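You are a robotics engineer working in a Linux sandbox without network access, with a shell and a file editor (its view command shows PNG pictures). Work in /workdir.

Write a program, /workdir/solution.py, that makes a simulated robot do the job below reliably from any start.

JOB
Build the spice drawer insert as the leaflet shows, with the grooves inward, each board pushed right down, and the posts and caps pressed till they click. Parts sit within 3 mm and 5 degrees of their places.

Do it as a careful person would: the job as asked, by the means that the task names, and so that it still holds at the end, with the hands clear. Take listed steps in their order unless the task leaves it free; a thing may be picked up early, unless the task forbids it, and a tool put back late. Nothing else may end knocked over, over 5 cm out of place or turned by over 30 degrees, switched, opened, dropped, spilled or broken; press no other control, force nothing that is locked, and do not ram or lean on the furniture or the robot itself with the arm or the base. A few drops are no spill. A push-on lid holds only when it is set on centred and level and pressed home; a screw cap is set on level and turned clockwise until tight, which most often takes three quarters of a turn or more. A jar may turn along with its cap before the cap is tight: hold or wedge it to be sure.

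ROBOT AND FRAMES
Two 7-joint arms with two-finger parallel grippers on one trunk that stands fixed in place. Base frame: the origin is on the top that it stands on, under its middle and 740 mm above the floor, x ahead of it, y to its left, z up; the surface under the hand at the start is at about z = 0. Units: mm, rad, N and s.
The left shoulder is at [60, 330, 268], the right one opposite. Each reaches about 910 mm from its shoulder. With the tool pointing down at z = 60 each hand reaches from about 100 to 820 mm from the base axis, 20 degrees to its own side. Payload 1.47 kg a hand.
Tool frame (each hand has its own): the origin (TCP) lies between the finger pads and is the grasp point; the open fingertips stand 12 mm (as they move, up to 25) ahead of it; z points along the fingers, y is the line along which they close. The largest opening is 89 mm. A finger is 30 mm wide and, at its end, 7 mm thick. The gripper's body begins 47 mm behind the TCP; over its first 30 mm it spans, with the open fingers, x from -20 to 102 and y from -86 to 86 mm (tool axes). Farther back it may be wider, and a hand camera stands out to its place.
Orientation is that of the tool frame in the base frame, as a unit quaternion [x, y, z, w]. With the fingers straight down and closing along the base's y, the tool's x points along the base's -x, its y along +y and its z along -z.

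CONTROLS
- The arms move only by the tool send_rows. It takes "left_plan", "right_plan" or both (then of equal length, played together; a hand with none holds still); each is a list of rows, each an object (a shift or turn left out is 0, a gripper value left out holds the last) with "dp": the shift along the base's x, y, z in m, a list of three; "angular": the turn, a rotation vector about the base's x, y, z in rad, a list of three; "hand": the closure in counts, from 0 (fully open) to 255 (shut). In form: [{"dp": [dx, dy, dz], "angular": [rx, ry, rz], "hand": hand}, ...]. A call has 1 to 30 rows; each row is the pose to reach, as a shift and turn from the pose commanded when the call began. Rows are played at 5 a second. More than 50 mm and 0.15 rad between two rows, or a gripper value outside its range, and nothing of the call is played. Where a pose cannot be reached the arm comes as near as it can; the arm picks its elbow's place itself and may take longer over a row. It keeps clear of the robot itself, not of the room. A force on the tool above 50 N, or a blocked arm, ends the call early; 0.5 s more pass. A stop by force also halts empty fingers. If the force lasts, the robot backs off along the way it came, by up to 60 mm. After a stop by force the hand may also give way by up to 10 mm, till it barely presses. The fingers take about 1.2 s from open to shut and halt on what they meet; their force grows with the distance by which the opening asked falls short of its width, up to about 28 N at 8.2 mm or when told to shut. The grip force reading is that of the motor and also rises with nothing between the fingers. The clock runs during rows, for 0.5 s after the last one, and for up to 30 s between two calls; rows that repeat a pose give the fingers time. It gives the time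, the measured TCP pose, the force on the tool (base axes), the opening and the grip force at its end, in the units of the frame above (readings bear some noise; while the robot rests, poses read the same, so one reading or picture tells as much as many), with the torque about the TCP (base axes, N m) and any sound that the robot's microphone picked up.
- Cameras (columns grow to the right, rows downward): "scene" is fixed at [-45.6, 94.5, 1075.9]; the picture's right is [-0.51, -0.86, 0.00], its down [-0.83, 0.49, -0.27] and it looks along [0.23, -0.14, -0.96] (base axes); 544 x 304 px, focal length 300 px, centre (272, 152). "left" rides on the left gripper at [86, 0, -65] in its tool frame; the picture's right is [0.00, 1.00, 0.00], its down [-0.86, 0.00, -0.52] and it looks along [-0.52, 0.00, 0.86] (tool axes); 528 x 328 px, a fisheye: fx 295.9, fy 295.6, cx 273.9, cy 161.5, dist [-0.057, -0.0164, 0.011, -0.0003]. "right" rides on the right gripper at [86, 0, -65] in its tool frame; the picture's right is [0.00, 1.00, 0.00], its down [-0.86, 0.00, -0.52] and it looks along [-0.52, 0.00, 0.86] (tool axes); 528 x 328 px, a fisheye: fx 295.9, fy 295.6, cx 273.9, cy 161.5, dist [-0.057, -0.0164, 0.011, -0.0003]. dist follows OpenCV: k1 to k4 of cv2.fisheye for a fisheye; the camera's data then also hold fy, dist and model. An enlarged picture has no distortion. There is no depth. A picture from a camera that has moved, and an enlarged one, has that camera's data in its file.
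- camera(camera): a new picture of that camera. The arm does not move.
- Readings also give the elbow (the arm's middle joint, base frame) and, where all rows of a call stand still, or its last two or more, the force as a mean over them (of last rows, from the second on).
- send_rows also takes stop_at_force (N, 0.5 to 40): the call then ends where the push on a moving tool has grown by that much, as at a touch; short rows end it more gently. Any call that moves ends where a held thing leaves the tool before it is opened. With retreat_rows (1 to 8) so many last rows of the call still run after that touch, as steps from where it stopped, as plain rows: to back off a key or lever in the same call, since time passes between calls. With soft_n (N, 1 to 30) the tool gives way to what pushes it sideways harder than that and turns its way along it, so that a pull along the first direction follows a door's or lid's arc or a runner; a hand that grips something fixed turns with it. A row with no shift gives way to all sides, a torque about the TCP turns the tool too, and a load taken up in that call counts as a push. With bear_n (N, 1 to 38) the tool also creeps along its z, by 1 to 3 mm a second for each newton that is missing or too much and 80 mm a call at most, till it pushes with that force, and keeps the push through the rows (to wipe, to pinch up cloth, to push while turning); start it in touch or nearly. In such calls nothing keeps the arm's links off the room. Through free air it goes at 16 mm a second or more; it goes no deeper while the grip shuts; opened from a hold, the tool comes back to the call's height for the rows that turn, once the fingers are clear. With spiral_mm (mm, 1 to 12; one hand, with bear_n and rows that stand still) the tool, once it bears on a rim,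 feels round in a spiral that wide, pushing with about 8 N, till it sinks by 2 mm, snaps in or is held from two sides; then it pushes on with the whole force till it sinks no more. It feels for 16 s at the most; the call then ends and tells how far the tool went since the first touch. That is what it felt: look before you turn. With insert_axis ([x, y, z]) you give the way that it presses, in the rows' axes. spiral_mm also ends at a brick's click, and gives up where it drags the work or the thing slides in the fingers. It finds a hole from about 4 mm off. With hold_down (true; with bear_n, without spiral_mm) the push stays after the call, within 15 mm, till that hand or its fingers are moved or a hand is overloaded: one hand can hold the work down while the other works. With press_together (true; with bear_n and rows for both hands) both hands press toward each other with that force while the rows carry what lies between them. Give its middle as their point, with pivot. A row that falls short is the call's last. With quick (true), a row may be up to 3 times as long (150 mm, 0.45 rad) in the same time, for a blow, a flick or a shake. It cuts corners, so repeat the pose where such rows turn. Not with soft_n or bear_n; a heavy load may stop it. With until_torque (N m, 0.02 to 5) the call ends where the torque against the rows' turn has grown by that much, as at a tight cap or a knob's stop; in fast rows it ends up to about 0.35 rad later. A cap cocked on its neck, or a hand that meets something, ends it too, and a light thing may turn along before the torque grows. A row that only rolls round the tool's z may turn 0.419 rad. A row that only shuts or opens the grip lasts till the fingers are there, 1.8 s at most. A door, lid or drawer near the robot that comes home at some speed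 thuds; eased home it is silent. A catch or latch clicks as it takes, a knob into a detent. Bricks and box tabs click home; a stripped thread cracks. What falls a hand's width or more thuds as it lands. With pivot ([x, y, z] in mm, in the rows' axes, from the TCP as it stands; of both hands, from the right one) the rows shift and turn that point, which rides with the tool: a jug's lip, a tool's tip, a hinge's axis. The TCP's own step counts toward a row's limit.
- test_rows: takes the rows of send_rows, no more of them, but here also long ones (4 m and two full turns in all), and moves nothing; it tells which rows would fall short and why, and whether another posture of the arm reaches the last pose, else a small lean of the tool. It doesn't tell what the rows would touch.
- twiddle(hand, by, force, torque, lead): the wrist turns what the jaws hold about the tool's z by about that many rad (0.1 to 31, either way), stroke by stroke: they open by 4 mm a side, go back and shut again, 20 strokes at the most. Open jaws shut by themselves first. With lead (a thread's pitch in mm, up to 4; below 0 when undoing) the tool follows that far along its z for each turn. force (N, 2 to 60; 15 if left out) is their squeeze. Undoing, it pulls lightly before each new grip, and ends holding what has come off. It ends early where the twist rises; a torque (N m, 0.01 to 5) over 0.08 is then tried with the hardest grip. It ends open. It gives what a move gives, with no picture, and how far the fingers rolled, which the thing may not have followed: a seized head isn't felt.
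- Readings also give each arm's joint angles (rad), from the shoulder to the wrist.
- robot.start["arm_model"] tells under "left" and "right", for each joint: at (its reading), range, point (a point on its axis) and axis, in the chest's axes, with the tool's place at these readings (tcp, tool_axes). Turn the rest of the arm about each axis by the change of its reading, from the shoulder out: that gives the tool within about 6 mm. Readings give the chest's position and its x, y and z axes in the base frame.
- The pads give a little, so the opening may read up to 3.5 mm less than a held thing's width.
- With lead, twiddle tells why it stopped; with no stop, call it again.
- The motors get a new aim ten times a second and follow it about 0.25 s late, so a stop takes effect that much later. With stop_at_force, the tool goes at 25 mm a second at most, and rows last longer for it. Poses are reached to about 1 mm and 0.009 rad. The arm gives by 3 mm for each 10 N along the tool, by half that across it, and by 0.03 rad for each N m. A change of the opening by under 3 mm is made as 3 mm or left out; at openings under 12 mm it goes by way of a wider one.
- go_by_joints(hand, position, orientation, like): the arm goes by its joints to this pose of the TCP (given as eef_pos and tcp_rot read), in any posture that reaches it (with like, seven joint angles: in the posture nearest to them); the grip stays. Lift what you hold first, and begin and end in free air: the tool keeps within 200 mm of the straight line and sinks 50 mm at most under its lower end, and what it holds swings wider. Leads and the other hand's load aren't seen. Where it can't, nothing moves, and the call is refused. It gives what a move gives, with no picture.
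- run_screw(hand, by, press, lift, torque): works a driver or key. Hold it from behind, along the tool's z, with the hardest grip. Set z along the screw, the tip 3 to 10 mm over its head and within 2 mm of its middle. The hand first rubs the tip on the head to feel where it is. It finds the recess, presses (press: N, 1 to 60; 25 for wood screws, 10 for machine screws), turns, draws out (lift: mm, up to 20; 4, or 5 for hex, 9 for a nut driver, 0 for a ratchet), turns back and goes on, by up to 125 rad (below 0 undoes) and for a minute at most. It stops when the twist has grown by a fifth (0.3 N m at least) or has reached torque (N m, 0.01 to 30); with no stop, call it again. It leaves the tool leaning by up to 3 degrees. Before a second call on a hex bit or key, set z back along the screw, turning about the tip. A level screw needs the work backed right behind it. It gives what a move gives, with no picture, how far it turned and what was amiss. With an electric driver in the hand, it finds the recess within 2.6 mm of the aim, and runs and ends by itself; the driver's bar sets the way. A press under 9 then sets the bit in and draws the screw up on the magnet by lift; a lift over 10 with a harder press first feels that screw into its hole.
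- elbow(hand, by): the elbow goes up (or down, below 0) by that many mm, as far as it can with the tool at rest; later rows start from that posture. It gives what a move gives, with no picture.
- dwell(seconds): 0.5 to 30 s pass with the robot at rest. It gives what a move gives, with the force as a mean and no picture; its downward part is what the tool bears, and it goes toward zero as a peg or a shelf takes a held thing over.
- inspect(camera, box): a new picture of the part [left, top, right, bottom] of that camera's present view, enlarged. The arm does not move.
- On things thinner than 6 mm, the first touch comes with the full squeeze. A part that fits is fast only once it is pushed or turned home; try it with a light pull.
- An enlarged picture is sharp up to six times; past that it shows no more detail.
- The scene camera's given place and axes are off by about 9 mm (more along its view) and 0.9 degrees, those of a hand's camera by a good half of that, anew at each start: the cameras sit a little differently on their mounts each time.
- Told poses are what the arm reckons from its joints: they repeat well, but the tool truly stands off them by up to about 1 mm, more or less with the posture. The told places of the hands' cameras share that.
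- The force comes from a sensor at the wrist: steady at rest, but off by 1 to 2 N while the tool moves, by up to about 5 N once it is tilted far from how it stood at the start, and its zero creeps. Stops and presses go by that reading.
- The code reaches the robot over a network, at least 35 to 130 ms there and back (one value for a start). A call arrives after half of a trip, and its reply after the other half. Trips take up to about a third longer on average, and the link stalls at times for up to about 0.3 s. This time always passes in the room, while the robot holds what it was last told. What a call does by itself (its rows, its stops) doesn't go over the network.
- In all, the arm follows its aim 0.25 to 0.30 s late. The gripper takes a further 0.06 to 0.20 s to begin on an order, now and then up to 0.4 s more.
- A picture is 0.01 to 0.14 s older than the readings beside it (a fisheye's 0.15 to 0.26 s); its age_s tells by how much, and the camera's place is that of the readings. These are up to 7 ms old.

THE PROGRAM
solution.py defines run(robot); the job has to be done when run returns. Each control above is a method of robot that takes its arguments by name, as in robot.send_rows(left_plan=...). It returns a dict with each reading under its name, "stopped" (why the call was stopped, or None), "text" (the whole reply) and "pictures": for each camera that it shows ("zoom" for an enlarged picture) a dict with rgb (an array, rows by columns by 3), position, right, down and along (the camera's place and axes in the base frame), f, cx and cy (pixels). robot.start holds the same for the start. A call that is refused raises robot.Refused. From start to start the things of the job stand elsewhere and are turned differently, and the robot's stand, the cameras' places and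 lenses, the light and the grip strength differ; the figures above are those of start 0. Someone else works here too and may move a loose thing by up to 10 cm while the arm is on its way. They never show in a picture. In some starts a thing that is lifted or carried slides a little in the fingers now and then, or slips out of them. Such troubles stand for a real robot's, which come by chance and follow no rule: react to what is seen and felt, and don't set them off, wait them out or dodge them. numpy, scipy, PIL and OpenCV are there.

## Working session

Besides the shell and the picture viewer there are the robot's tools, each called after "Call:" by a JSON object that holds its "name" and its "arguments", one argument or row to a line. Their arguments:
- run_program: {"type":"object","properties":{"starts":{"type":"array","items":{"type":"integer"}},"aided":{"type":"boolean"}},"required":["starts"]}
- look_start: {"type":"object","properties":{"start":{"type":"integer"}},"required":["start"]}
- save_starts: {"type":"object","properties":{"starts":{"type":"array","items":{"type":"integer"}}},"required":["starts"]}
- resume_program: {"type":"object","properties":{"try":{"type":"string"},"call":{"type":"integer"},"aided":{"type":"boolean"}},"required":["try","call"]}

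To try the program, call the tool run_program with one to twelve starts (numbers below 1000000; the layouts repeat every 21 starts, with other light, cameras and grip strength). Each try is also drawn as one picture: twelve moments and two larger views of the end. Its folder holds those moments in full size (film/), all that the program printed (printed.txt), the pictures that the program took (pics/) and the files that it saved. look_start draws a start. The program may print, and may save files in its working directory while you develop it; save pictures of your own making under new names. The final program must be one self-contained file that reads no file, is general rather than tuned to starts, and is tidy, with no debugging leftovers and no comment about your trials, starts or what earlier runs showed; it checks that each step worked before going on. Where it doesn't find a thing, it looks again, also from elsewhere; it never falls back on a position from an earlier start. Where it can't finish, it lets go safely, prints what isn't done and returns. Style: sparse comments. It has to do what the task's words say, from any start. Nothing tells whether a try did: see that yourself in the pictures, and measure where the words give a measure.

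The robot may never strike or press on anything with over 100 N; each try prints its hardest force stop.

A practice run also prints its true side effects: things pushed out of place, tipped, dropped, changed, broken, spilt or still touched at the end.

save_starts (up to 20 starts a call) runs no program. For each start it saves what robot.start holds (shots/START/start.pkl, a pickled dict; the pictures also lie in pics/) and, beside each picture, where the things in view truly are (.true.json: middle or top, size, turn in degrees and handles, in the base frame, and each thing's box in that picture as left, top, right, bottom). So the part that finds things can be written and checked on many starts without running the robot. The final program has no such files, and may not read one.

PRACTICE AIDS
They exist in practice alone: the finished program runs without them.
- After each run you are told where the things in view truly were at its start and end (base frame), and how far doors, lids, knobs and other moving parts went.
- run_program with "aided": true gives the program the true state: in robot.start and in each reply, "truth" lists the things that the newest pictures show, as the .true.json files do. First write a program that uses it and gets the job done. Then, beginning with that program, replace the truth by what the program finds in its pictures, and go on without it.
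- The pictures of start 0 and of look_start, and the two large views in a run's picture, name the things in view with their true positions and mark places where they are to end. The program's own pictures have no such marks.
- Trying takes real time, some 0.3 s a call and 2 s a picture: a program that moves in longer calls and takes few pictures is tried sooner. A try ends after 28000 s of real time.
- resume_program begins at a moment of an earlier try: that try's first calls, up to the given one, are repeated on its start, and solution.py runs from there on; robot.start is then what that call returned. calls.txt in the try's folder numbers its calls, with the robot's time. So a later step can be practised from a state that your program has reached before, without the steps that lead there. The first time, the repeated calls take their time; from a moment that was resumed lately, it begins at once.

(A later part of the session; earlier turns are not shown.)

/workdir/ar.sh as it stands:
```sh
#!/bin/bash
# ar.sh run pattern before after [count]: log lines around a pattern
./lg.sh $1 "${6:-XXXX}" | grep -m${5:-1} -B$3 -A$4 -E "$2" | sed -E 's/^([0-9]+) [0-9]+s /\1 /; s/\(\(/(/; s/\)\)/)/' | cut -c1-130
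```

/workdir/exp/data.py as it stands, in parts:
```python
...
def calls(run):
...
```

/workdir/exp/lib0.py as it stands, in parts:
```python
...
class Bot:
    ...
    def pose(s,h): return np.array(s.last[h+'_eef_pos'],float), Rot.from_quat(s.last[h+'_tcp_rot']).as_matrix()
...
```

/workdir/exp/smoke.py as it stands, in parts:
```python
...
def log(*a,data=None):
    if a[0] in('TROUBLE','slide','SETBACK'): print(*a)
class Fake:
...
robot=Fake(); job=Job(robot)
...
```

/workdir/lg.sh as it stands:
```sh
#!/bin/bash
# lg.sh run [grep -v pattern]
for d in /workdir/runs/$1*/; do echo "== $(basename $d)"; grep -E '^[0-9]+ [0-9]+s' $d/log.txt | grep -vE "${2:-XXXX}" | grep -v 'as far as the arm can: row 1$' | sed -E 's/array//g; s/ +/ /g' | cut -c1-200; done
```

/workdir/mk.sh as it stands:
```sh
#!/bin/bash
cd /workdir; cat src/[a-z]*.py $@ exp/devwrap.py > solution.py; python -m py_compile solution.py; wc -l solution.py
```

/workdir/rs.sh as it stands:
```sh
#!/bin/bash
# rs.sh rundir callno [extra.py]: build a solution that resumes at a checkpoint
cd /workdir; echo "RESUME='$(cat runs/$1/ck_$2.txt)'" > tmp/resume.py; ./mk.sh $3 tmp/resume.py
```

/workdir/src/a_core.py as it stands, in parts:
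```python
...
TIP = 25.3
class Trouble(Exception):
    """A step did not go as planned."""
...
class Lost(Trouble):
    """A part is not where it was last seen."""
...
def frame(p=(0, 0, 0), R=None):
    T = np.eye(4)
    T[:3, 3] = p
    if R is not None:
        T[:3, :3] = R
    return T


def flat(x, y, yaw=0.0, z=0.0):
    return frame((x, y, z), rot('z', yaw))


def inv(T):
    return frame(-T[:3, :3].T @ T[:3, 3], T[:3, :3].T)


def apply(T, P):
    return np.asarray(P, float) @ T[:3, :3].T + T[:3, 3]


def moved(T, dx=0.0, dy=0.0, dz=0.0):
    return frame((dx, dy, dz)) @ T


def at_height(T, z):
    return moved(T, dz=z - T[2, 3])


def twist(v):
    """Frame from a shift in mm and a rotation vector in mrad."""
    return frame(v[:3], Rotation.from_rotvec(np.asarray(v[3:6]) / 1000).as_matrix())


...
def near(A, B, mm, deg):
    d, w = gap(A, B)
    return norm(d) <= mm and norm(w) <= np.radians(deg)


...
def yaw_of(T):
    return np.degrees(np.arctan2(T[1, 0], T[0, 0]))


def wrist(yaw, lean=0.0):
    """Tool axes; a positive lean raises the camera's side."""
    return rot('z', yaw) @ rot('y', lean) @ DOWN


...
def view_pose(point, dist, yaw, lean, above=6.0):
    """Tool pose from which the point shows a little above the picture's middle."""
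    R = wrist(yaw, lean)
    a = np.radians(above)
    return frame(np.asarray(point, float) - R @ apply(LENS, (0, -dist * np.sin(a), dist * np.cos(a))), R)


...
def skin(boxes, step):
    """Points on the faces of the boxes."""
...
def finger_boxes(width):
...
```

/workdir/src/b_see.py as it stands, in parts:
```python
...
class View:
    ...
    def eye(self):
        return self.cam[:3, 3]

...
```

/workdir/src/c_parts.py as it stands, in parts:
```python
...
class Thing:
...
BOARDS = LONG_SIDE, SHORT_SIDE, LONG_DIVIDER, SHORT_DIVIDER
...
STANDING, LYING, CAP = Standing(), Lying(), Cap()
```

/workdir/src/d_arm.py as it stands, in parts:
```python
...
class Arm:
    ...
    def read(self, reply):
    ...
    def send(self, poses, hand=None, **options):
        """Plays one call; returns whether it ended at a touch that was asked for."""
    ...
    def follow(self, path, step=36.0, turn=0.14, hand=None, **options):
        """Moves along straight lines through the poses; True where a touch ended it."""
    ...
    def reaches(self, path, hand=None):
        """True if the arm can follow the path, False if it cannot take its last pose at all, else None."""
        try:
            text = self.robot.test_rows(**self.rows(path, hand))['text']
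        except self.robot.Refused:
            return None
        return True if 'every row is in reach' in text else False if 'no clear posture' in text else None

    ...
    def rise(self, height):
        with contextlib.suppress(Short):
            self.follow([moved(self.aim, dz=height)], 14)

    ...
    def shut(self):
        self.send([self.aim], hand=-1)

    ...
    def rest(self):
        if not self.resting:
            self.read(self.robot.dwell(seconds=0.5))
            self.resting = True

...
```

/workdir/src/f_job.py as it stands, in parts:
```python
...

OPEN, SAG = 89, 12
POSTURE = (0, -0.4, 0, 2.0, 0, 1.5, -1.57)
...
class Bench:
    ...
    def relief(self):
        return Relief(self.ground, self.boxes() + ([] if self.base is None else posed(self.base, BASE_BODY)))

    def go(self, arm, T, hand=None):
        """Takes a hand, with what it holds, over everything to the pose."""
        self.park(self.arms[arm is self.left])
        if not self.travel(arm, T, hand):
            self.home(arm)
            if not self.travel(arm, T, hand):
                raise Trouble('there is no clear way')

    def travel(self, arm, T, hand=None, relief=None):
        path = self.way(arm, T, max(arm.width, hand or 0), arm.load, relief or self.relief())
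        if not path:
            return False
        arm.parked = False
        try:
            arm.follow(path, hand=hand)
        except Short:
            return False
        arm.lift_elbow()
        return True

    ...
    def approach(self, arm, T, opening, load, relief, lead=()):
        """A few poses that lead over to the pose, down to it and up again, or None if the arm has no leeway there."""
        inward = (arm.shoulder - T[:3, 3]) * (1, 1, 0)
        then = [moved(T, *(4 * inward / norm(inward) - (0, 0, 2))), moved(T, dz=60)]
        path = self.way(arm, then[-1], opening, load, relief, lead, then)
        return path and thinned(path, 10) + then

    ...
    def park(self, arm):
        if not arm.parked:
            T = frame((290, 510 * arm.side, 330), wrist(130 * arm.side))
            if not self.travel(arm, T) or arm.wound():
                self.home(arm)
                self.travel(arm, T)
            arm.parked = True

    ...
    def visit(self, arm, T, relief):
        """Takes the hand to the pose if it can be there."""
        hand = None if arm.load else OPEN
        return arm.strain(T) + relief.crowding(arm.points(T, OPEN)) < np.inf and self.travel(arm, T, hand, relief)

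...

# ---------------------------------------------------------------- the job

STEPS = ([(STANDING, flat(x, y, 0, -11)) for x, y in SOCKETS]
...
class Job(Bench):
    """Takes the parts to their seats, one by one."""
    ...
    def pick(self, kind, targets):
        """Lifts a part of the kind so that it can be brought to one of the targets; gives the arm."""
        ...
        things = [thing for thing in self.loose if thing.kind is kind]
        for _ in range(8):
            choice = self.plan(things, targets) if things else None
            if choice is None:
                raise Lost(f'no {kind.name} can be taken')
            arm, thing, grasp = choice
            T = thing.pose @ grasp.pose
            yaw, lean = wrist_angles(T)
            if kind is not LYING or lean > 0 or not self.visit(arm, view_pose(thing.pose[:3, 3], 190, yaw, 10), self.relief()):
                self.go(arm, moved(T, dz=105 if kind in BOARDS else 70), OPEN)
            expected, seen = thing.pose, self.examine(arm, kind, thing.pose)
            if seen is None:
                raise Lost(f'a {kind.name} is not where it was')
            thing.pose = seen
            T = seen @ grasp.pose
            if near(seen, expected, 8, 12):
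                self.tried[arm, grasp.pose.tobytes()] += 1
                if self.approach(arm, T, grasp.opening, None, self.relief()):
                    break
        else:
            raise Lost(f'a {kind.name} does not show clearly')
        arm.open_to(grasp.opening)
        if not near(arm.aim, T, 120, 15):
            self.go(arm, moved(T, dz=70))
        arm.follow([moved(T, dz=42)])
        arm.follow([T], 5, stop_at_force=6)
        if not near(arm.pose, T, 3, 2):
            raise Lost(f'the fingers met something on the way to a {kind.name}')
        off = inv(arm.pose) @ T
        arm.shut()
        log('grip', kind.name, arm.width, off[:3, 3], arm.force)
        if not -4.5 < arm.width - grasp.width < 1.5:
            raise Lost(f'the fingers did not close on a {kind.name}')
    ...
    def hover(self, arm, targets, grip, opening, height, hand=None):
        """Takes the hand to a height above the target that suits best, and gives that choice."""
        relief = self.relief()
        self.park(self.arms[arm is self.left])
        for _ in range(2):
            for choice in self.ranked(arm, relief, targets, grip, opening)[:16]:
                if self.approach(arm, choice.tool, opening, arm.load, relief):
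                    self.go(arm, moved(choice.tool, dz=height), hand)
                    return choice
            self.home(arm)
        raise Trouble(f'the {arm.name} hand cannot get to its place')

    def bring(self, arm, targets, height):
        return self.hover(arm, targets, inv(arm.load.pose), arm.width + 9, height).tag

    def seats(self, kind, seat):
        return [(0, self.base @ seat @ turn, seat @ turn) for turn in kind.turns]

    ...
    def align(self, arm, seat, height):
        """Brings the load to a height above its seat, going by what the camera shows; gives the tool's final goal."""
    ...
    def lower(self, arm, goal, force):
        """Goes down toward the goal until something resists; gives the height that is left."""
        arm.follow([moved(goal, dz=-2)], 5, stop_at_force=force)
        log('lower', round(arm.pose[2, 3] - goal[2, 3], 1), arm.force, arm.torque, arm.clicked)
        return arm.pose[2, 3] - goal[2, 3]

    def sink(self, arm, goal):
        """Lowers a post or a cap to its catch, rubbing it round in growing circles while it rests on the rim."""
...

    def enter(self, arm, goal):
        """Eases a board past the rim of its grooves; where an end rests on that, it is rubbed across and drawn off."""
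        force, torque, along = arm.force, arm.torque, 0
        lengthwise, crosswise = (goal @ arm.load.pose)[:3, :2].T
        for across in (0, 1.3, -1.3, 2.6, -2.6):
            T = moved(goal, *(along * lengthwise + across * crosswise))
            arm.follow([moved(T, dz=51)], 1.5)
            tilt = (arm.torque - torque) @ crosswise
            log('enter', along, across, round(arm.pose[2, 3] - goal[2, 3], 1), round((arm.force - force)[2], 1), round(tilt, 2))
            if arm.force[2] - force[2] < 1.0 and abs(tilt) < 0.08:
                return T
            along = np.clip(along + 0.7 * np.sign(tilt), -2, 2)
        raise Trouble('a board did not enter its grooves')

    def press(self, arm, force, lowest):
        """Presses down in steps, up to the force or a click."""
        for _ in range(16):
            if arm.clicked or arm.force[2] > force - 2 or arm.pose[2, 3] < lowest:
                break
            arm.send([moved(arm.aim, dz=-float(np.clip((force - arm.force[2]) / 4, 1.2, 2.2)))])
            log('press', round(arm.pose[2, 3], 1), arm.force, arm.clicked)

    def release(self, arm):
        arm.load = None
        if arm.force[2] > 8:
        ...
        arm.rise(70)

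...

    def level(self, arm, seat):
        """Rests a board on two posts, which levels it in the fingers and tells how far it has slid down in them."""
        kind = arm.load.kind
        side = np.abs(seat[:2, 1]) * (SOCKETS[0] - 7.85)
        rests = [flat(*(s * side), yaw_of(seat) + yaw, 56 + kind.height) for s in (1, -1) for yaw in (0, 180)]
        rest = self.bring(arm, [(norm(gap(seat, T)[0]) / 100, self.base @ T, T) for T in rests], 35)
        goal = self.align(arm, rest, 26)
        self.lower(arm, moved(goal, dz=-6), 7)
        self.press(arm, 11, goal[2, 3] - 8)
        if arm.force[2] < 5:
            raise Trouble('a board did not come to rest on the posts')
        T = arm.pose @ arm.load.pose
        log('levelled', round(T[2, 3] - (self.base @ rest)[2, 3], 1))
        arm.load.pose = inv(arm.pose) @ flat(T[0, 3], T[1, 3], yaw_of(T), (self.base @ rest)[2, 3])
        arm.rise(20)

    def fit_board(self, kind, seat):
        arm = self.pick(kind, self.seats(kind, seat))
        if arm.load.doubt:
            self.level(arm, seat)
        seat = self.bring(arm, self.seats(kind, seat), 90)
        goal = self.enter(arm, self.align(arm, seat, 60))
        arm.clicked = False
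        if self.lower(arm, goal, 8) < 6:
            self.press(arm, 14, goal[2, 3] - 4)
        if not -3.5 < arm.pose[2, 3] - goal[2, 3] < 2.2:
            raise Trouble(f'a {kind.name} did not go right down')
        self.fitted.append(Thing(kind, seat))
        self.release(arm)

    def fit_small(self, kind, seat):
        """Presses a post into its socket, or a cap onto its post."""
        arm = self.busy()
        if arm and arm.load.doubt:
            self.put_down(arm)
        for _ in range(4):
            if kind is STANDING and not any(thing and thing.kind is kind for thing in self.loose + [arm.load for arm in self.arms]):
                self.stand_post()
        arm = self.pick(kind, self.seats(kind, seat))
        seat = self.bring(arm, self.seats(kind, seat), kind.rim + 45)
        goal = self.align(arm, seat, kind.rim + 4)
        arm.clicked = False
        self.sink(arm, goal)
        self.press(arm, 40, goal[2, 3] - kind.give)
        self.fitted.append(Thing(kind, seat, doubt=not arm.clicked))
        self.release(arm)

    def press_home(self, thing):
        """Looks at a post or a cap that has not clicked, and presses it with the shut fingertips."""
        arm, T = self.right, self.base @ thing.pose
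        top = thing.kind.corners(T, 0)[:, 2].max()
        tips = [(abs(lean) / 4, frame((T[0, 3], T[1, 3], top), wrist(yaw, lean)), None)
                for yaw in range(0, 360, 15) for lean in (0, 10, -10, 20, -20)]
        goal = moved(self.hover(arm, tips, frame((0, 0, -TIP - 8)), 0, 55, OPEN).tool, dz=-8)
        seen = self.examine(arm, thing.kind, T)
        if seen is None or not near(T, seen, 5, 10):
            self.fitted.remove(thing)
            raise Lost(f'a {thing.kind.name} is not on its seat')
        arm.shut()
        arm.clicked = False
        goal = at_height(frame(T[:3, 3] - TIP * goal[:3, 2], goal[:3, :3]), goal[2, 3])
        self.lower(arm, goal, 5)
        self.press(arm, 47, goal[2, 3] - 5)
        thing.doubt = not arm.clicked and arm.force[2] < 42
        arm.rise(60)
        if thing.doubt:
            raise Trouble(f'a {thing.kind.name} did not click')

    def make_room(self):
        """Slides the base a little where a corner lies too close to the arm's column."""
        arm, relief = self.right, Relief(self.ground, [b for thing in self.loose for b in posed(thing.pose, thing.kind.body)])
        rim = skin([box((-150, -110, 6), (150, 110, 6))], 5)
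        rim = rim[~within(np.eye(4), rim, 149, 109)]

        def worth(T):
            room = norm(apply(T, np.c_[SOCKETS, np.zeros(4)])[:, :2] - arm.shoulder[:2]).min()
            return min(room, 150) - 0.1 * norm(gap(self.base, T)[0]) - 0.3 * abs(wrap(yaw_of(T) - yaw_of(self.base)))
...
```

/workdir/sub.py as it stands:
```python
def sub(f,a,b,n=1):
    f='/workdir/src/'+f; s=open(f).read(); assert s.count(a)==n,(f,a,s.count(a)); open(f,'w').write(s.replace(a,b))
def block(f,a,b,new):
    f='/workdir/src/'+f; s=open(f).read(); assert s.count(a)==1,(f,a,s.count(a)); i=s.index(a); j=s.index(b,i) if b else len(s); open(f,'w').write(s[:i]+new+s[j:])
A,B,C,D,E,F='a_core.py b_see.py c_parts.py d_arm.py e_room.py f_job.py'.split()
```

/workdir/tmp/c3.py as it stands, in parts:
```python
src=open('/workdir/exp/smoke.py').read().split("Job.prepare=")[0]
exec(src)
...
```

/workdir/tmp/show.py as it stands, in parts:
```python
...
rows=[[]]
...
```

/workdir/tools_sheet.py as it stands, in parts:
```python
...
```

```bash
cd /workdir; python tmp/show.py 029_start5 1025; cat tmp/tail.py; python tmp/tail.py 029_start7 right 522 532 j | cut -c1-220;  python tmp/tail.py 029_start10 left 255 266 j | cut -c1-220
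```

```text
exec(open('/workdir/exp/data.py').read())
cs=calls(glob.glob('runs/'+sys.argv[1])[0]); h=sys.argv[2]; a=int(sys.argv[3]); b=int(sys.argv[4]) if len(sys.argv)>4 else len(cs)
for n in range(a if a>0 else len(cs)+a,b):
    k,kw,r=cs[n]
    if k=='test_rows' or isinstance(r,str): print(n,k,(r if isinstance(r,str) else r['text'])[:200]); continue
    if k in('camera','inspect'): continue
    T=frame(r[h+'_eef_pos'],Rotation.from_quat(r[h+'_tcp_rot']).as_matrix())
    print(n,k[:5],{x:y for x,y in kw.items() if 'plan' not in x and k=='send_rows'} or '',r[h+'_eef_pos'],np.round(wrist_angles(T),1),'F',r[h+'_ft_force'],'M',r[h+'_wrist_torque'],r[h+'_grip_width'],np.round(r[h+'_joint angles'],1) if len(sys.argv)>5 else '',[l[:150] for l in r['text'].split('\n') if 'reach' in l or 'heard' in l or 'stopped' in l or 'first touch' in l] or '')
522 test_rows every row is in reach
523 send_  [290.0, -510.9, 330.1] [-129.7   -0. ] F [1.0, 0.4, -0.8] M [-0.06, 0.14, -0.02] 31.1 [-0.2 -0.7 -0.3  2.3 -0.2  1.5 -1.3] 
524 test_rows left hand would fall short: row 23 (row 23: the arm would meet the robot's body; short by 16.0 mm and 4.8 rad; another posture of the arm reaches the last pose)
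525 test_rows every row is in reach
526 test_rows every row is in reach
527 test_rows right hand would fall short: row 27, 28 (row 27: the arm would meet the other arm; short by 6.0 mm and 0.0 rad; no clear posture reaches the last pose from here; it does with the tool turned by [0.227
528 test_rows every row is in reach
529 send_  [330.6, -330.0, 360.0] [-89.8   0.1] F [0.9, 0.2, -0.6] M [-0.02, 0.13, -0.03] 31.1 [ 0.1 -0.7 -0.1  2.3 -0.   1.6 -1.5] 
530 go_by  [330.4, -330.3, 360.0] [-89.8  -0. ] F [0.9, 0.4, -0.8] M [-0.06, 0.13, -0.03] 31.1 [ 0.  -0.7 -0.   2.3 -0.   1.6 -1.6] 
531 test_rows right hand would fall short: row 23, 24 (row 23: the arm would meet the other arm; short by 10.0 mm and 0.017 rad; no clear posture reaches the last pose from here; it does with the tool turned by [0.
255 test_rows left hand would fall short: row 19, 20 (row 19: joint 1 at its end (1 is at the shoulder); short by 12.0 mm and 0.052 rad; another posture of the arm reaches the last pose)
256 test_rows left hand would fall short: row 22, 23, 24, 25, 26, 27, 28 (row 22: joint 1 at its end (1 is at the shoulder); short by 13.0 mm and 0.052 rad; another posture of the arm reaches the last pose)
257 test_rows left hand would fall short: row 29, 30 (row 29: joint 1 at its end (1 is at the shoulder); short by 12.0 mm and 0.0 rad; another posture of the arm reaches the last pose)
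258 test_rows left hand would fall short: row 28, 29, 30 (row 28: joint 1 at its end (1 is at the shoulder); short by 18.0 mm and 0.0 rad; another posture of the arm reaches the last pose)
259 test_rows every row is in reach
260 send_  [330.6, 331.5, 359.6] [90.   0.2] F [-0.1, 0.0, 0.3] M [-0.01, 0.01, 0.0] 31.2 [ 1.1 -1.  -0.6  2.2 -0.5  1.8 -1. ] 
261 go_by  [329.9, 330.4, 359.6] [89.8 -0. ] F [-0.1, 0.2, 0.4] M [-0.05, 0.01, 0.0] 31.2 [ 0.  -0.7 -0.   2.3 -0.   1.6 -1.6] 
262 test_rows left hand would fall short: row 15, 16 (row 15: the arm is stretched; short by 9.0 mm and 0.035 rad; another posture of the arm reaches the last pose)
263 test_rows left hand would fall short: row 17, 18, 19, 20, 21, 22, 23 (row 17: the arm is stretched; short by 10.0 mm and 0.052 rad; another posture of the arm reaches the last pose)
264 test_rows left hand would fall short: row 28, 29, 30 (row 28: the arm is stretched; short by 7.0 mm and 0.0 rad; another posture of the arm reaches the last pose)
265 test_rows left hand would fall short: row 26, 27, 28, 29, 30 (row 26: the arm is stretched; short by 9.0 mm and 0.0 rad; another posture of the arm reaches the last pose)
```

View /workdir/tmp/s.png

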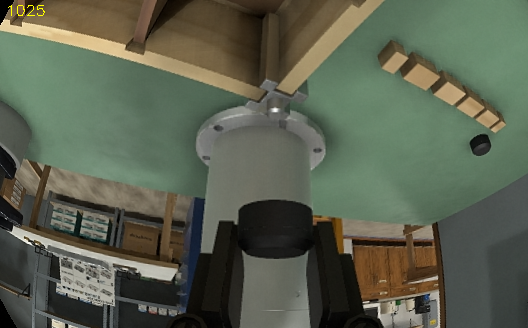

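```bash
cd /workdir; cat exp/data.py | head -40; ./ar.sh 029_start11 'did not enter' 16 3 1; ls runs/029_start11 | head -20
```

```text
import sys,glob,pickle,time,os
sys.path.insert(0,'/workdir')
for _f in sorted(glob.glob('/workdir/src/*.py')): exec(compile(open(_f).read(),_f,'exec'))
from tools_sheet import sheet
np.set_printoptions(precision=2, suppress=True, linewidth=220)
def calls(run):
    f=open(run+'/calls.pkl','rb'); out=[]
    while True:
        try: c=pickle.load(f)
        except Exception: return out
        if c[0]=='skip': out+=[out[0]]*c[1]; continue
        if isinstance(c[2],dict):
            if 'left_grip_width' in c[2]: last=c[2]
            else: c[2].update({k:v for k,v in last.items() if k.startswith(('left_','right_'))})
        out.append(c)
def pic(p): return dict(p,rgb=cv2.imdecode(p['rgb'],1))
def view_of(c,cams):
    n,kw,r=c; cam=kw['camera']; p=r['pictures'].get('zoom') or r['pictures'][cam]
    v=View(pic(p),cams[cam],r[cam+'_grip_width']); v.name=cam; v.truth=r.get('truth'); return v
TAGS='Rcal0 Rcal1 Rcal2 Rcal3 Rcal4 Rlong Rshort Rcap0 Rcap1 Lpost0 Lpost1 Lcal0 Lcal1 Lcal2'.split()
def survey(i):
    cs=calls(f'/workdir/runs/01{2 if i<10 else 3}_start{i}'); out={}; k=-1; cams={'left':Camera(),'right':Camera()}
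    for c in cs:
        if c[0]=='camera': k+=1; out[TAGS[k]]=view_of(c,cams); out[TAGS[k]].zooms=[]
        if c[0]=='inspect': out[TAGS[k]].zooms.append(view_of(c,cams))
    return out
def truth(V,name):
    out={}
    for v in V.values():
        for t in v.truth:
            if t['name']==name: out[tuple(t['centre'])]=t
    return list(out.values())
def ortho(v,x0,x1,y0,y1,res,z=0,image=None):
    X,Y=np.meshgrid(np.arange(x1,x0,-res),np.arange(y1,y0,-res),indexing='ij')
    P=np.stack([X,Y,0*X+z],-1); uv=v.px(P)
    return v.sample(v.rgb if image is None else image,uv),v.inside(uv)&~hidden(v.eye,P,v.blockers,2),P
def bgr(im): return np.ascontiguousarray(np.clip(im,0,255).astype(np.uint8)[...,::-1])
def draw(v,outline,T,scale=1,im=None,col=(0,0,255)):
    if im is None: im=cv2.resize(bgr(v.rgb),None,fx=scale,fy=scale,interpolation=cv2.INTER_CUBIC)
    for u in v.px(apply(T,outline.P)):
363 STEP 4 long side
365 plan right long side 0 [0. 3.1 0.6] [310. 20.] [-180. -0.] [-90. -0.]
374 grip long side 8.0 [-0.05 0.2 0.2 ] [-0.3 -0.2 0.8]
380 held long side [0 0 1] yaw 0 tilt 1
380 track [ 0.33 -1.58 0. ] 0.19 0.99
380 in hand [ 0.23 0.01 -0. ] [-0. -0. -2.83] 0.9
380 align [ 0.22 -2.09 -30.07] [ 6.11 -6.77 1.58]
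384 held long side [-1 0 1] yaw 0 tilt 0
384 track [ 0.29 -0.11 0. ] 0.04 1.0
384 in hand [-0.09 -0.07 -0. ] [-0. 0. 1.52] 0.94
384 align [ 0.15 -0.14 -0.22] [-2.55 -0.39 3.5 ]
385 enter 0 0 53.3 6.2 0.05
386 enter 0.7 1.3 53.3 6.2 -0.05
387 enter 0.0 -1.3 53.2 4.3 -0.05
388 enter -0.7 2.6 53.4 7.4 0.08
389 enter 0.0 -2.6 53.2 3.0 0.06
389 SETBACK a board did not enter its grooves
390 STEP 4 long side
395 held long side [-2 0 0] yaw 0 tilt 0
395 track [-1.17 0.81 0. ] -0.12 0.95
calls.pkl
calls.txt
ck_123.txt
ck_207.txt
ck_257.txt
ck_314.txt
ck_363.txt
ck_87.txt
data.pkl
film
film.png
log.txt
pics
printed.txt
solution.py
```

```bash
cd /workdir; python tmp/tail.py 029_start11 right 380 392 | cut -c1-200; python tmp/show.py 029_start11 380 384; cat > tmp/e1.py <<'E'
exec(open('/workdir/exp/data.py').read())
cs=calls(glob.glob('runs/'+sys.argv[1])[0])
for n in map(int,sys.argv[2:]):
    while not (isinstance(cs[n][2],dict) and cs[n][2].get('truth')): n-=1
    print(n)
    for t in cs[n][2]['truth']: print('  ',{k:v for k,v in t.items() if k!='box'})
E
python tmp/e1.py 029_start11 384 | cut -c1-200
```

```text
381 send_  [236.2, -169.9, 157.8] [-90.   -0.2] F [0.4, 0.1, -1.4] M [-0.02, 0.08, -0.04] 8.0  
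382 send_ {'stop_at_force': 3} [236.8, -170.0, 128.8] [-90.    0.3] F [0.5, 0.2, -0.9] M [-0.03, 0.07, -0.03] 8.0  
383 dwell  [236.4, -170.1, 128.3] [-90.    0.2] F [0.3, 0.1, -1.0] M [-0.03, 0.05, -0.04] 8.0  
385 send_  [236.6, -170.3, 121.5] [-90.    0.3] F [-2.4, -2.4, 5.2] M [0.02, 0.18, -0.07] 8.0  
386 send_  [237.1, -170.4, 121.5] [-90.    0.2] F [-4.8, 1.6, 5.2] M [-0.08, 0.28, -0.07] 8.0  
387 send_  [236.2, -170.4, 121.4] [-90.    0.3] F [1.5, -1.4, 3.3] M [-0.08, -0.03, -0.05] 8.0  
388 send_  [238.0, -169.6, 121.6] [-90.    0.3] F [-5.1, -2.1, 6.4] M [0.05, 0.31, -0.07] 8.0  
389 send_  [236.2, -169.5, 121.4] [-90.    0.3] F [4.0, -1.7, 2.0] M [0.03, -0.15, 0.02] 8.0  
390 send_  [234.0, -170.2, 170.7] [-89.8   0.2] F [0.5, 0.3, -1.4] M [-0.05, 0.07, -0.04] 8.0  
391 test_rows every row is in reach
384
   {'name': 'insert base', 'centre': [331.0, -168.0, 6.0], 'size': [300.0, 220.0, 12.0], 'yaw': -90.0, 'tilt': 0, 'foot_top_z': [0.0, 12.0]}
   {'name': 'long side', 'centre': [310.0, 55.0, 28.0], 'size': [256.0, 8.0, 55.0], 'yaw': 0.0, 'tilt': 0, 'foot_top_z': [0.0, 55.0]}
   {'name': 'short side', 'centre': [275.0, -380.0, 28.0], 'size': [176.0, 8.0, 55.0], 'yaw': 0.0, 'tilt': 0, 'foot_top_z': [0.0, 55.0]}
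   {'name': 'long divider', 'centre': [310.0, 125.0, 25.0], 'size': [266.0, 5.0, 50.0], 'yaw': 0.0, 'tilt': 0, 'foot_top_z': [0.0, 50.0]}
   {'name': 'long side', 'centre': [237.0, -170.0, 98.0], 'size': [256.0, 8.0, 55.0], 'yaw': 90.0, 'tilt': 0, 'foot_top_z': [70.0, 126.0]}
   {'name': 'short side', 'centre': [275.0, -415.0, 28.0], 'size': [176.0, 8.0, 55.0], 'yaw': -180.0, 'tilt': 0, 'foot_top_z': [0.0, 55.0]}
   {'name': 'long divider', 'centre': [310.0, 90.0, 25.0], 'size': [266.0, 5.0, 50.0], 'yaw': 0.0, 'tilt': 0, 'foot_top_z': [0.0, 50.0]}
   {'name': 'short divider', 'centre': [275.0, -450.0, 25.0], 'size': [186.0, 5.0, 50.0], 'yaw': 0.0, 'tilt': 0, 'foot_top_z': [0.0, 50.0]}
   {'name': 'short divider', 'centre': [275.0, -485.0, 25.0], 'size': [186.0, 5.0, 50.0], 'yaw': 0.0, 'tilt': 0, 'foot_top_z': [0.0, 50.0]}
   {'name': 'short divider', 'centre': [275.0, -520.0, 25.0], 'size': [186.0, 5.0, 50.0], 'yaw': 0.0, 'tilt': 0, 'foot_top_z': [0.0, 50.0]}
   {'name': 'corner post', 'centre': [426.0, -303.0, 39.0], 'size': [22.0, 22.0, 75.0], 'yaw': -180.0, 'tilt': 0, 'foot_top_z': [1.0, 76.0]}
   {'name': 'corner post', 'centre': [236.0, -33.0, 39.0], 'size': [22.0, 22.0, 75.0], 'yaw': -90.0, 'tilt': 0, 'foot_top_z': [1.0, 76.0]}
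   {'name': 'post cap', 'centre': [153.0, -578.0, 8.0], 'size': [27.0, 27.0, 15.0], 'yaw': 47.0, 'tilt': 0, 'foot_top_z': [0.0, 15.0]}
   {'name': 'corner post', 'centre': [236.0, -303.0, 39.0], 'size': [22.0, 22.0, 75.0], 'yaw': 90.0, 'tilt': 0, 'foot_top_z': [1.0, 76.0]}
   {'name': 'post cap', 'centre': [327.0, -600.0, 8.0], 'size': [27.0, 27.0, 15.0], 'yaw': -4.0, 'tilt': 0, 'foot_top_z': [0.0, 15.0]}
   {'name': 'corner post', 'centre': [426.0, -33.0, 39.0], 'size': [22.0, 22.0, 75.0], 'yaw': 180.0, 'tilt': 0, 'foot_top_z': [1.0, 76.0]}
```

View /workdir/tmp/s.png

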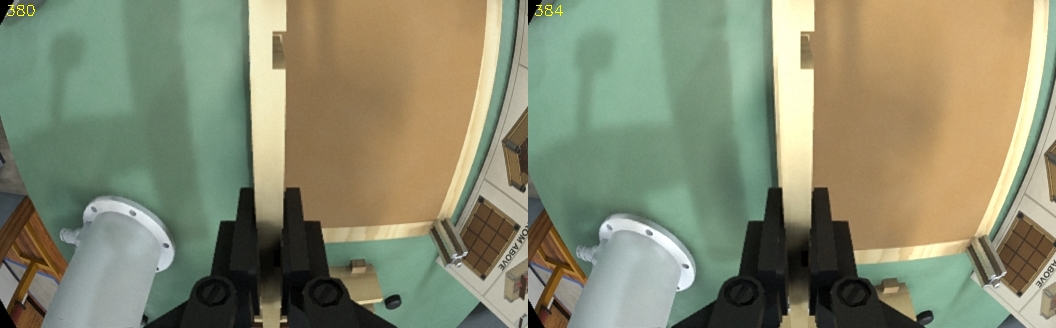

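```bash
cd /workdir; cp -r src old/src_029; cat > tmp/ed.py <<'E'
from sub import *
sub(F,'''# ---------------------------------------------------------------- the job
''','''# ---------------------------------------------------------------- a board into its grooves

RIM, STRIDE = 55.5, 2.4
ALONG, ACROSS, SKEW, DEPTH, DIP = np.eye(5)


class Entry:
    """Feels a tipped board into its grooves, one end after the other.

    A state tells where the first end's lower corner is (along, across, below the rim) and how the other one differs.
    """

    def __init__(self, arm, goal):
        self.arm, self.size = arm, np.array([arm.load.kind.length / 2, 0, -arm.load.kind.height])
        self.state = -12 * (DEPTH + DIP)
        for yaw in (0, 180):
            self.held = arm.load.pose @ flat(0, 0, yaw)
            self.seat = goal @ self.held
            if arm.reaches([self.tool(self.state), self.tool(6 * DEPTH - 12 * DIP)]):
                break
        self.move(self.state)
        self.force, self.torque = arm.force, arm.torque

    def tool(self, state):
        along, across, skew, depth, dip = state
        R = Rotation.from_rotvec((0, -dip / 2 / self.size[0], -skew / 2 / self.size[0])).as_matrix()
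        return self.seat @ frame(self.size + (along, across, RIM - depth), R) @ frame(-self.size) @ inv(self.held)

    def move(self, *states):
        self.state = states[-1]
        self.arm.send([self.tool(state) for state in states + states[-1:]])

    def bears(self, end):
        """The upward force on the first (1) or the other (-1) end."""
        other = self.held[:3, 3] + self.held[:3, :3] @ (self.size * (-end, 1, 1))
        moment = self.arm.torque - self.torque - np.cross(self.arm.pose[:3, :3] @ other / 1000, self.arm.force - self.force)
        return -end * moment @ self.seat[:3, 1] * 500 / self.size[0]

    def probe(self, end, aside, down, strides):
        """Lowers an end by so many strides, trying further places to the sides as long as it comes to rest."""
        for shift in (0, 1, -2, 3, -4, 5, -6, 7, -8):
            if shift:
                lifted = self.state - 6 * down
                self.move(lifted, lifted + shift * aside, lifted + shift * aside, self.state + shift * aside)
            while self.bears(end) < 1.3:
                if strides == 0:
                    log('probe', end, self.state)
                    return True
                self.move(self.state + STRIDE * down)
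                strides -= 1
            log('rests', end, self.state, round(self.bears(end), 1), round(self.bears(-end), 1))
            strides = max(strides, 1)
        return False

    def abut(self):
        """Slides the first end up to its groove's floor and eases it off again."""
        while (self.force - self.arm.force) @ self.seat[:3, 0] < 1.5:
            if self.state @ ALONG > 5.5:
                raise Trouble('a board found no groove')
            self.move(self.state + 1.2 * ALONG)
        log('abut', self.state, (self.force - self.arm.force) @ self.seat[:3, :3])
        self.move(self.state - 1.2 * ALONG)

    def run(self):
        """Gives the tool's goal once both ends are in."""
        along = -1.2
        for _ in range(3):
            self.move(self.state - 12 * DEPTH, along * ALONG - 12 * (DEPTH + DIP), along * ALONG - 6 * DEPTH - 12 * DIP)
            if not self.probe(1, ACROSS, DEPTH, 5):
                along -= 2.4
                continue
            if self.bears(-1) > 1.3:
                break
            self.abut()
            if self.probe(-1, SKEW, DIP, 5):
                return self.tool(self.state * (ALONG + ACROSS + SKEW) + RIM * DEPTH)
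            along = self.state @ ALONG + 2
        raise Trouble('a board did not enter its grooves')


# ---------------------------------------------------------------- the job
''')
block(F,'    def enter(self','    def press(self','')
block(F,'    def level(self','    def fit_small(','''    def level(self, arm):
        """Rests a board on a flat place, which levels it in the fingers and tells how far it has slid down in them."""
        spots = self.spots(arm.load.kind, arm.pose, 72)
        choice = self.hover(arm, [(k / 12, T, None) for k, T in enumerate(spots)], inv(arm.load.pose), arm.width + 9, 45)
        self.lower(arm, moved(choice.tool, dz=-6), 7)
        self.press(arm, 12, choice.tool[2, 3] - 8)
        if arm.force[2] < 5:
            raise Trouble('a board did not come to rest')
        T = arm.pose @ arm.load.pose
        log('levelled', round(T[2, 3] - choice.part[2, 3], 1))
        arm.load = Thing(arm.load.kind, inv(arm.pose) @ flat(T[0, 3], T[1, 3], yaw_of(T), choice.part[2, 3]))
        arm.rise(20)

    def fit_board(self, kind, seat):
        arm = self.pick(kind, self.seats(kind, seat))
        if arm.load.doubt:
            self.level(arm)
        seat = self.bring(arm, self.seats(kind, seat), 95)
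        goal = self.align(arm, seat, 70)
        goal = Entry(arm, goal).run()
        heights = [RIM]
        while heights[-1] > 1.5 and (len(heights) < 3 or heights[-3] - heights[-1] > 2):
            heights.append(self.lower(arm, at_height(arm.aim, goal[2, 3]) if heights[1:] else goal, 8))
        self.press(arm, 14, goal[2, 3] - 4)
        height = arm.pose[2, 3] - goal[2, 3]
        if height > 18:
            raise Trouble(f'a {kind.name} stuck on its way down')
        self.fitted.append(Thing(kind, seat, doubt=abs(height) > 1.2 or arm.force[2] < 8))
        self.release(arm)

''')
block(F,'    def press_home(self','    def make_room(','''    def press_home(self, thing):
        """Presses a part that may not be home with the shut fingertips, which also feel how high it stands."""
        arm, T, board = self.right, self.base @ thing.pose, thing.kind in BOARDS
        top = apply(T, skin(thing.kind.body, 1000))[:, 2].max()
        tips = [(abs(lean) / 4, frame((T[0, 3], T[1, 3], top), wrist(yaw, lean)), None)
                for yaw in range(0, 360, 15) for lean in (0, 10, -10, 20, -20)]
        goal = self.hover(arm, tips, frame((0, 0, -TIP - 8)), 0, 35, 0).tool
        arm.shut()
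        goal = frame((T[0, 3], T[1, 3], top) - TIP * goal[:3, 2], goal[:3, :3])
        goal = moved(goal, dz=top - apply(goal, skin(finger_boxes(0), 1000))[:, 2].min())
        self.lower(arm, goal, 5)
        self.press(arm, 22 if board else 47, goal[2, 3] - 4)
        height, force = arm.pose[2, 3] - goal[2, 3], arm.force[2]
        log('home', thing.kind.name, round(height, 1), force, arm.clicked)
        arm.rise(60)
        thing.doubt = not arm.clicked and not (abs(height) < 2.5 and force > (18 if board else 42))
        if height < -3:
            self.fitted.remove(thing)
            raise Lost(f'a {thing.kind.name} is not on its seat')
        if thing.doubt:
            raise Trouble(f'a {thing.kind.name} is not home')

''')
sub(F,'''        arm.clicked = False
        self.sink(arm, goal)
        self.press(arm, 40, goal[2, 3] - kind.give)
''','''        self.sink(arm, goal)
        self.press(arm, 40, goal[2, 3] - kind.give)
        if not arm.clicked and arm.force[2] < 5:
            raise Lost(f'a {kind.name} found no seat')
''')
sub(F,'''                    self.go(arm, moved(choice.tool, dz=height), hand)
                    return choice''','''                    self.go(arm, moved(choice.tool, dz=height), hand)
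                    arm.clicked = False
                    return choice''')
E
python tmp/ed.py; cat exp/smoke.py | head -40; ls runs/029_start11/ck* runs/029_start9/ck*
```

```text
# runs the job from a checkpoint on a stub robot, to catch plain errors
exec(open('/workdir/exp/data.py').read())
import base64,zlib
run,n=sys.argv[1],sys.argv[2]
cs=calls(run); s=pickle.loads(zlib.decompress(base64.b64decode(open(f'{run}/ck_{n}.txt').read())))
KS=[STANDING,LYING,CAP,*BOARDS]
last=[c for c in cs if c[0]=='camera'][-1]
def log(*a,data=None):
    if a[0] in('TROUBLE','slide','SETBACK'): print(*a)
class Fake:
    Refused=KeyError
    def __init__(s): s.start=cs[0][2]; s.r=dict(cs[int(n)][2]); s.r['text']='snap'; s.r['stopped']=None; s.calls=0
    def put(s,h,T): s.r[h+'_eef_pos']=T[:3,3]; s.r[h+'_tcp_rot']=Rotation.from_matrix(T[:3,:3]).as_quat(); s.r[h+'_joint angles']=[0]*7; s.r[h+'_elbow']=[0,0,500]; s.calls+=1; return dict(s.r)
    def send_rows(s,**k):
        h='left' if 'left_plan' in k else 'right'; rows=k[h+'_plan']; assert len(rows)<=30
        P=np.array([[0]*6]+[r['dp']+r['angular'] for r in rows]); assert norm(np.diff(P[:,:3],axis=0)).max()<0.05,P
        if 'hand' in rows[-1]: s.r[h+'_grip_width']=max(88.7-0.3495*rows[-1]['hand'],(75 if 86<s.r[h+'_grip_width']<88 else WIDTH[0]) if rows[-1]['hand']>250 else 0)
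        a=job.arms[h=='right']
        return s.put(h,nudged(a.aim,np.r_[1000*P[-1,:3],P[-1,3:]]))
    def test_rows(s,**k): assert len(list(k.values())[0])<=30; s.calls+=1; return dict(text='every row is in reach')
    def go_by_joints(s,hand,position,orientation,like): return s.put(hand,frame(position,Rotation.from_quat(orientation).as_matrix()))
    def dwell(s,**k): return dict(s.r)
    def elbow(s,**k): return dict(s.r)
WIDTH=[22]
def look(arm):
    v=view_of(last,{last[1]['camera']:arm.camera}); v.told=arm.pose@LENS; v.tool=arm.pose; return v
Arm.look=look
Arm.zoom=lambda arm,view,*a,**k: view
def examine(self,arm,kind,T,*a,**k): WIDTH[0]=kind.width; return T
Bench.examine=examine; Bench.track=lambda *a,**k: True
_fit=fit
def fit(views,outline,T,*a,**k): return T,1.0
robot=Fake(); job=Job(robot)
job.base,job.ground=s['base'],s['ground']
job.loose=[Thing(KS[k],T) for k,T in s['loose']]; job.fitted=[Thing(KS[k],T) for k,T in s['fitted']]
for a,d in zip(job.arms,s['arms']): a.camera.__dict__.update(d.pop('camera')); a.__dict__.update(d); a.offset=np.zeros(6)
job.ready=True; Job.find_base=lambda *a: None
t=time.time(); job.build(); print('ok',len(job.fitted),robot.calls,'calls',round(time.time()-t),'s')
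runs/029_start11/ck_123.txt
runs/029_start11/ck_207.txt
runs/029_start11/ck_257.txt
runs/029_start11/ck_314.txt
runs/029_start11/ck_363.txt
runs/029_start11/ck_87.txt
runs/029_start9/ck_146.txt
runs/029_start9/ck_215.txt
runs/029_start9/ck_300.txt
runs/029_start9/ck_389.txt
runs/029_start9/ck_417.txt
runs/029_start9/ck_445.txt
runs/029_start9/ck_82.txt
```

```bash
cd /workdir; cat > tmp/ed.py <<'E'
from sub import *
sub(F,'''        self.move(self.state - 1.2 * ALONG)
''','''        self.move(self.state - (1.2 if self.arm.load.kind.grooves else 2.4) * ALONG)
''')
sub(F,'''            if kind is not LYING or lean > 0 or not self.visit(arm, view_pose(thing.pose[:3, 3], 190, yaw, 10), self.relief()):
                self.go(arm, moved(T, dz=105 if kind in BOARDS else 70), OPEN)
''','''            self.tried[arm, grasp.pose.tobytes()] += 1
            if kind is not LYING or lean > 0 or not self.visit(arm, view_pose(thing.pose[:3, 3], 190, yaw, 10), self.relief()):
                self.above(arm, T, 105 if kind in BOARDS else 70, OPEN, grasp.opening)
''')
sub(F,'''            if near(seen, expected, 8, 12):
                self.tried[arm, grasp.pose.tobytes()] += 1
                if self.approach(arm, T, grasp.opening, None, self.relief()):
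                    break
''','''            if not near(seen, expected, 8, 12):
                self.tried[arm, grasp.pose.tobytes()] -= 1
            elif self.approach(arm, T, grasp.opening, None, self.relief()):
                break
''')
sub(F,'''            self.go(arm, moved(T, dz=70))
        arm.follow([moved(T, dz=42)])''','''            self.go(arm, moved(T, dz=HOVER))
        arm.follow([moved(T, dz=42)])''')
sub(F,'''                    self.go(arm, moved(choice.tool, dz=height), hand)
''','''                    self.above(arm, choice.tool, height, hand, hand)
''')
sub(F,'''    def travel(self''','''    def above(self, arm, T, height, hand, least):
        """Takes a hand over the pose: to the height and opening that are wished, or else to those that were tested."""
        self.park(self.arms[arm is self.left])
        if not self.travel(arm, moved(T, dz=height), hand):
            self.go(arm, moved(T, dz=HOVER), least)

    def travel(self''')
sub(F,"moved(T, dz=60)]","moved(T, dz=HOVER)]")
sub(F,"OPEN, SAG = 89, 12","OPEN, SAG, HOVER = 89, 12, 60")
s=open('/workdir/exp/smoke.py').read()
s=s.replace("robot=Fake();","Entry.abut=lambda s: None\nrobot=Fake(); robot.r['left_ft_force']=robot.r['right_ft_force']=[0,0,20];")
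open('/workdir/exp/smoke.py','w').write(s)
E
python tmp/ed.py; python exp/smoke.py runs/024_start9 82
cat > exp/x_entry.py <<'E'


_fit_board=Job.fit_board
_rng=np.random.default_rng(int(_tm.time()))
TRIALS=4
def _trial(self,kind,seat):
    arm=self.pick(kind,self.seats(kind,seat))
    done=self.__dict__.setdefault('_done',collections.Counter())
    while done[len(self.fitted)]<TRIALS:
        done[len(self.fitted)]+=1
        s=self.bring(arm,self.seats(kind,seat),95)
        goal=self.align(arm,s,70)
        e=_rng.uniform(-1,1,6)*(2.5,2.5,1,0,8,8)
        B=goal@arm.load.pose
        log('INJECT',e)
        n=REC._n
        try:
            g=Entry(arm,B@twist(e)@inv(arm.load.pose)).run()
            h=self.lower(arm,moved(g,dz=30),8)
            log('RESULT',kind.name,'ok' if h<0 else 'stuck',round(h,1),REC._n-n)
            arm.rise(50)
        except Lost: raise
        except Trouble as why:
            log('RESULT',kind.name,'FAIL',why,REC._n-n); arm.rise(40); self.level(arm)
    if done[len(self.fitted)]==TRIALS and len(self.fitted)%2: arm.load.doubt=0
    _fit_board(self,kind,seat)
Job.fit_board=_trial
E
./rs.sh 029_start11 363 exp/x_entry.py
```

```text
ok 17 622 calls 9 s
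1686 solution.py
```

Call:
{"name": "resume_program", "arguments": {
  "try": "runs/029_start11",
  "call": 363,
  "aided": true
}}

```text
start 11: the program crashed; ended at 486 s after 0 calls; force stops 0; side effects: none; picture: runs/030_start11/film.png
truly, at the start (base frame, mm): insert base middle [330.0, -167.0, 6.0], turned -90.0 degrees; long side middle [310.0, 55.0, 28.0], turned 0.0 degrees; short side middle [275.0, -380.0, 28.0], turned 0.0 degrees; long divider middle [310.0, 125.0, 25.0], turned 0.0 degrees; long side middle [310.0, 20.0, 28.0], turned 0.0 degrees; short side middle [275.0, -415.0, 28.0], turned -180.0 degrees; long divider middle [310.0, 90.0, 25.0], turned 0.0 degrees; short divider middle [275.0, -450.0, 25.0], turned 0.0 degrees; short divider middle [275.0, -485.0, 25.0], turned 0.0 degrees; short divider middle [275.0, -520.0, 25.0], turned 0.0 degrees; corner post middle [182.0, 328.0, 11.0], turned 103.0 degrees; post cap middle [-6.0, -559.0, 8.0], turned -139.0 degrees; corner post middle [260.0, 190.0, 39.0], turned -90.0 degrees; post cap middle [153.0, -578.0, 8.0], turned 47.0 degrees; corner post middle [347.0, 292.0, 11.0], turned 158.0 degrees; post cap middle [327.0, -600.0, 8.0], turned -4.0 degrees
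truly, at the end (base frame, mm): insert base middle [331.0, -168.0, 6.0], turned -90.0 degrees; long side middle [310.0, 55.0, 28.0], turned 0.0 degrees; short side middle [275.0, -380.0, 28.0], turned 0.0 degrees; long divider middle [310.0, 125.0, 25.0], turned 0.0 degrees; long side middle [310.0, 20.0, 28.0], turned 0.0 degrees; short side middle [275.0, -415.0, 28.0], turned -180.0 degrees; long divider middle [310.0, 90.0, 25.0], turned 0.0 degrees; short divider middle [275.0, -450.0, 25.0], turned 0.0 degrees; short divider middle [275.0, -485.0, 25.0], turned 0.0 degrees; short divider middle [275.0, -520.0, 25.0], turned 0.0 degrees; corner post middle [426.0, -303.0, 39.0], turned -180.0 degrees; post cap middle [-6.0, -559.0, 8.0], turned -139.0 degrees; corner post middle [236.0, -33.0, 39.0], turned -90.0 degrees; post cap middle [153.0, -578.0, 8.0], turned 47.0 degrees; corner post middle [236.0, -303.0, 39.0], turned 90.0 degrees; post cap middle [327.0, -600.0, 8.0], turned -4.0 degrees
Traceback (most recent call last):
  File "solution.py", line 1585, in <module>
    _rng=np.random.default_rng(int(_tm.time()))
                                   ^^^
NameError: name '_tm' is not defined
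```

```bash
cd /workdir; sed -i 's/int(_tm.time())//' exp/x_entry.py; ./rs.sh 029_start11 363 exp/x_entry.py
```

```text
1686 solution.py
```

Call:
{"name": "resume_program", "arguments": {
  "try": "runs/029_start11",
  "call": 363,
  "aided": true
}}

```text
start 11: the program ran to its end; ended at 1573 s after 866 calls; force stops 0; side effects: none; picture: runs/031_start11/film.png
truly, at the start (base frame, mm): insert base middle [330.0, -167.0, 6.0], turned -90.0 degrees; long side middle [310.0, 55.0, 28.0], turned 0.0 degrees; short side middle [275.0, -380.0, 28.0], turned 0.0 degrees; long divider middle [310.0, 125.0, 25.0], turned 0.0 degrees; long side middle [310.0, 20.0, 28.0], turned 0.0 degrees; short side middle [275.0, -415.0, 28.0], turned -180.0 degrees; long divider middle [310.0, 90.0, 25.0], turned 0.0 degrees; short divider middle [275.0, -450.0, 25.0], turned 0.0 degrees; short divider middle [275.0, -485.0, 25.0], turned 0.0 degrees; short divider middle [275.0, -520.0, 25.0], turned 0.0 degrees; corner post middle [182.0, 328.0, 11.0], turned 103.0 degrees; post cap middle [-6.0, -559.0, 8.0], turned -139.0 degrees; corner post middle [260.0, 190.0, 39.0], turned -90.0 degrees; post cap middle [153.0, -578.0, 8.0], turned 47.0 degrees; corner post middle [347.0, 292.0, 11.0], turned 158.0 degrees; post cap middle [327.0, -600.0, 8.0], turned -4.0 degrees
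truly, at the end (base frame, mm): insert base middle [328.0, -169.0, 6.0], turned -89.0 degrees; long side middle [423.0, -166.0, 40.0], turned -89.0 degrees; short side middle [325.0, -125.0, 40.0], turned 40.0 degrees; long divider middle [310.0, 125.0, 25.0], turned 0.0 degrees; long side middle [234.0, -171.0, 40.0], turned 91.0 degrees; short side middle [327.0, -33.0, 40.0], turned 1.0 degrees; long divider middle [310.0, 90.0, 25.0], turned 0.0 degrees; short divider middle [275.0, -450.0, 25.0], turned 0.0 degrees; short divider middle [275.0, -485.0, 25.0], turned 0.0 degrees; short divider middle [275.0, -520.0, 25.0], turned 0.0 degrees; corner post middle [425.0, -302.0, 39.0], turned -179.0 degrees; post cap middle [-6.0, -559.0, 8.0], turned -139.0 degrees; corner post middle [231.0, -35.0, 39.0], turned -89.0 degrees; post cap middle [153.0, -578.0, 8.0], turned 47.0 degrees; corner post middle [235.0, -305.0, 39.0], turned 91.0 degrees; post cap middle [327.0, -600.0, 8.0], turned -4.0 degrees
setback: a short side slipped out of the fingers
setback: no short side can be taken
setback: no short side can be taken
setback: no short side can be taken
setback: no short side can be taken
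setback: no short side can be taken
setback: no short side can be taken
setback: no short side can be taken
setback: no short side can be taken
gave up: no short side can be taken
not fitted: 1 x short side, 2 x long divider, 3 x short divider, 4 x cap
```

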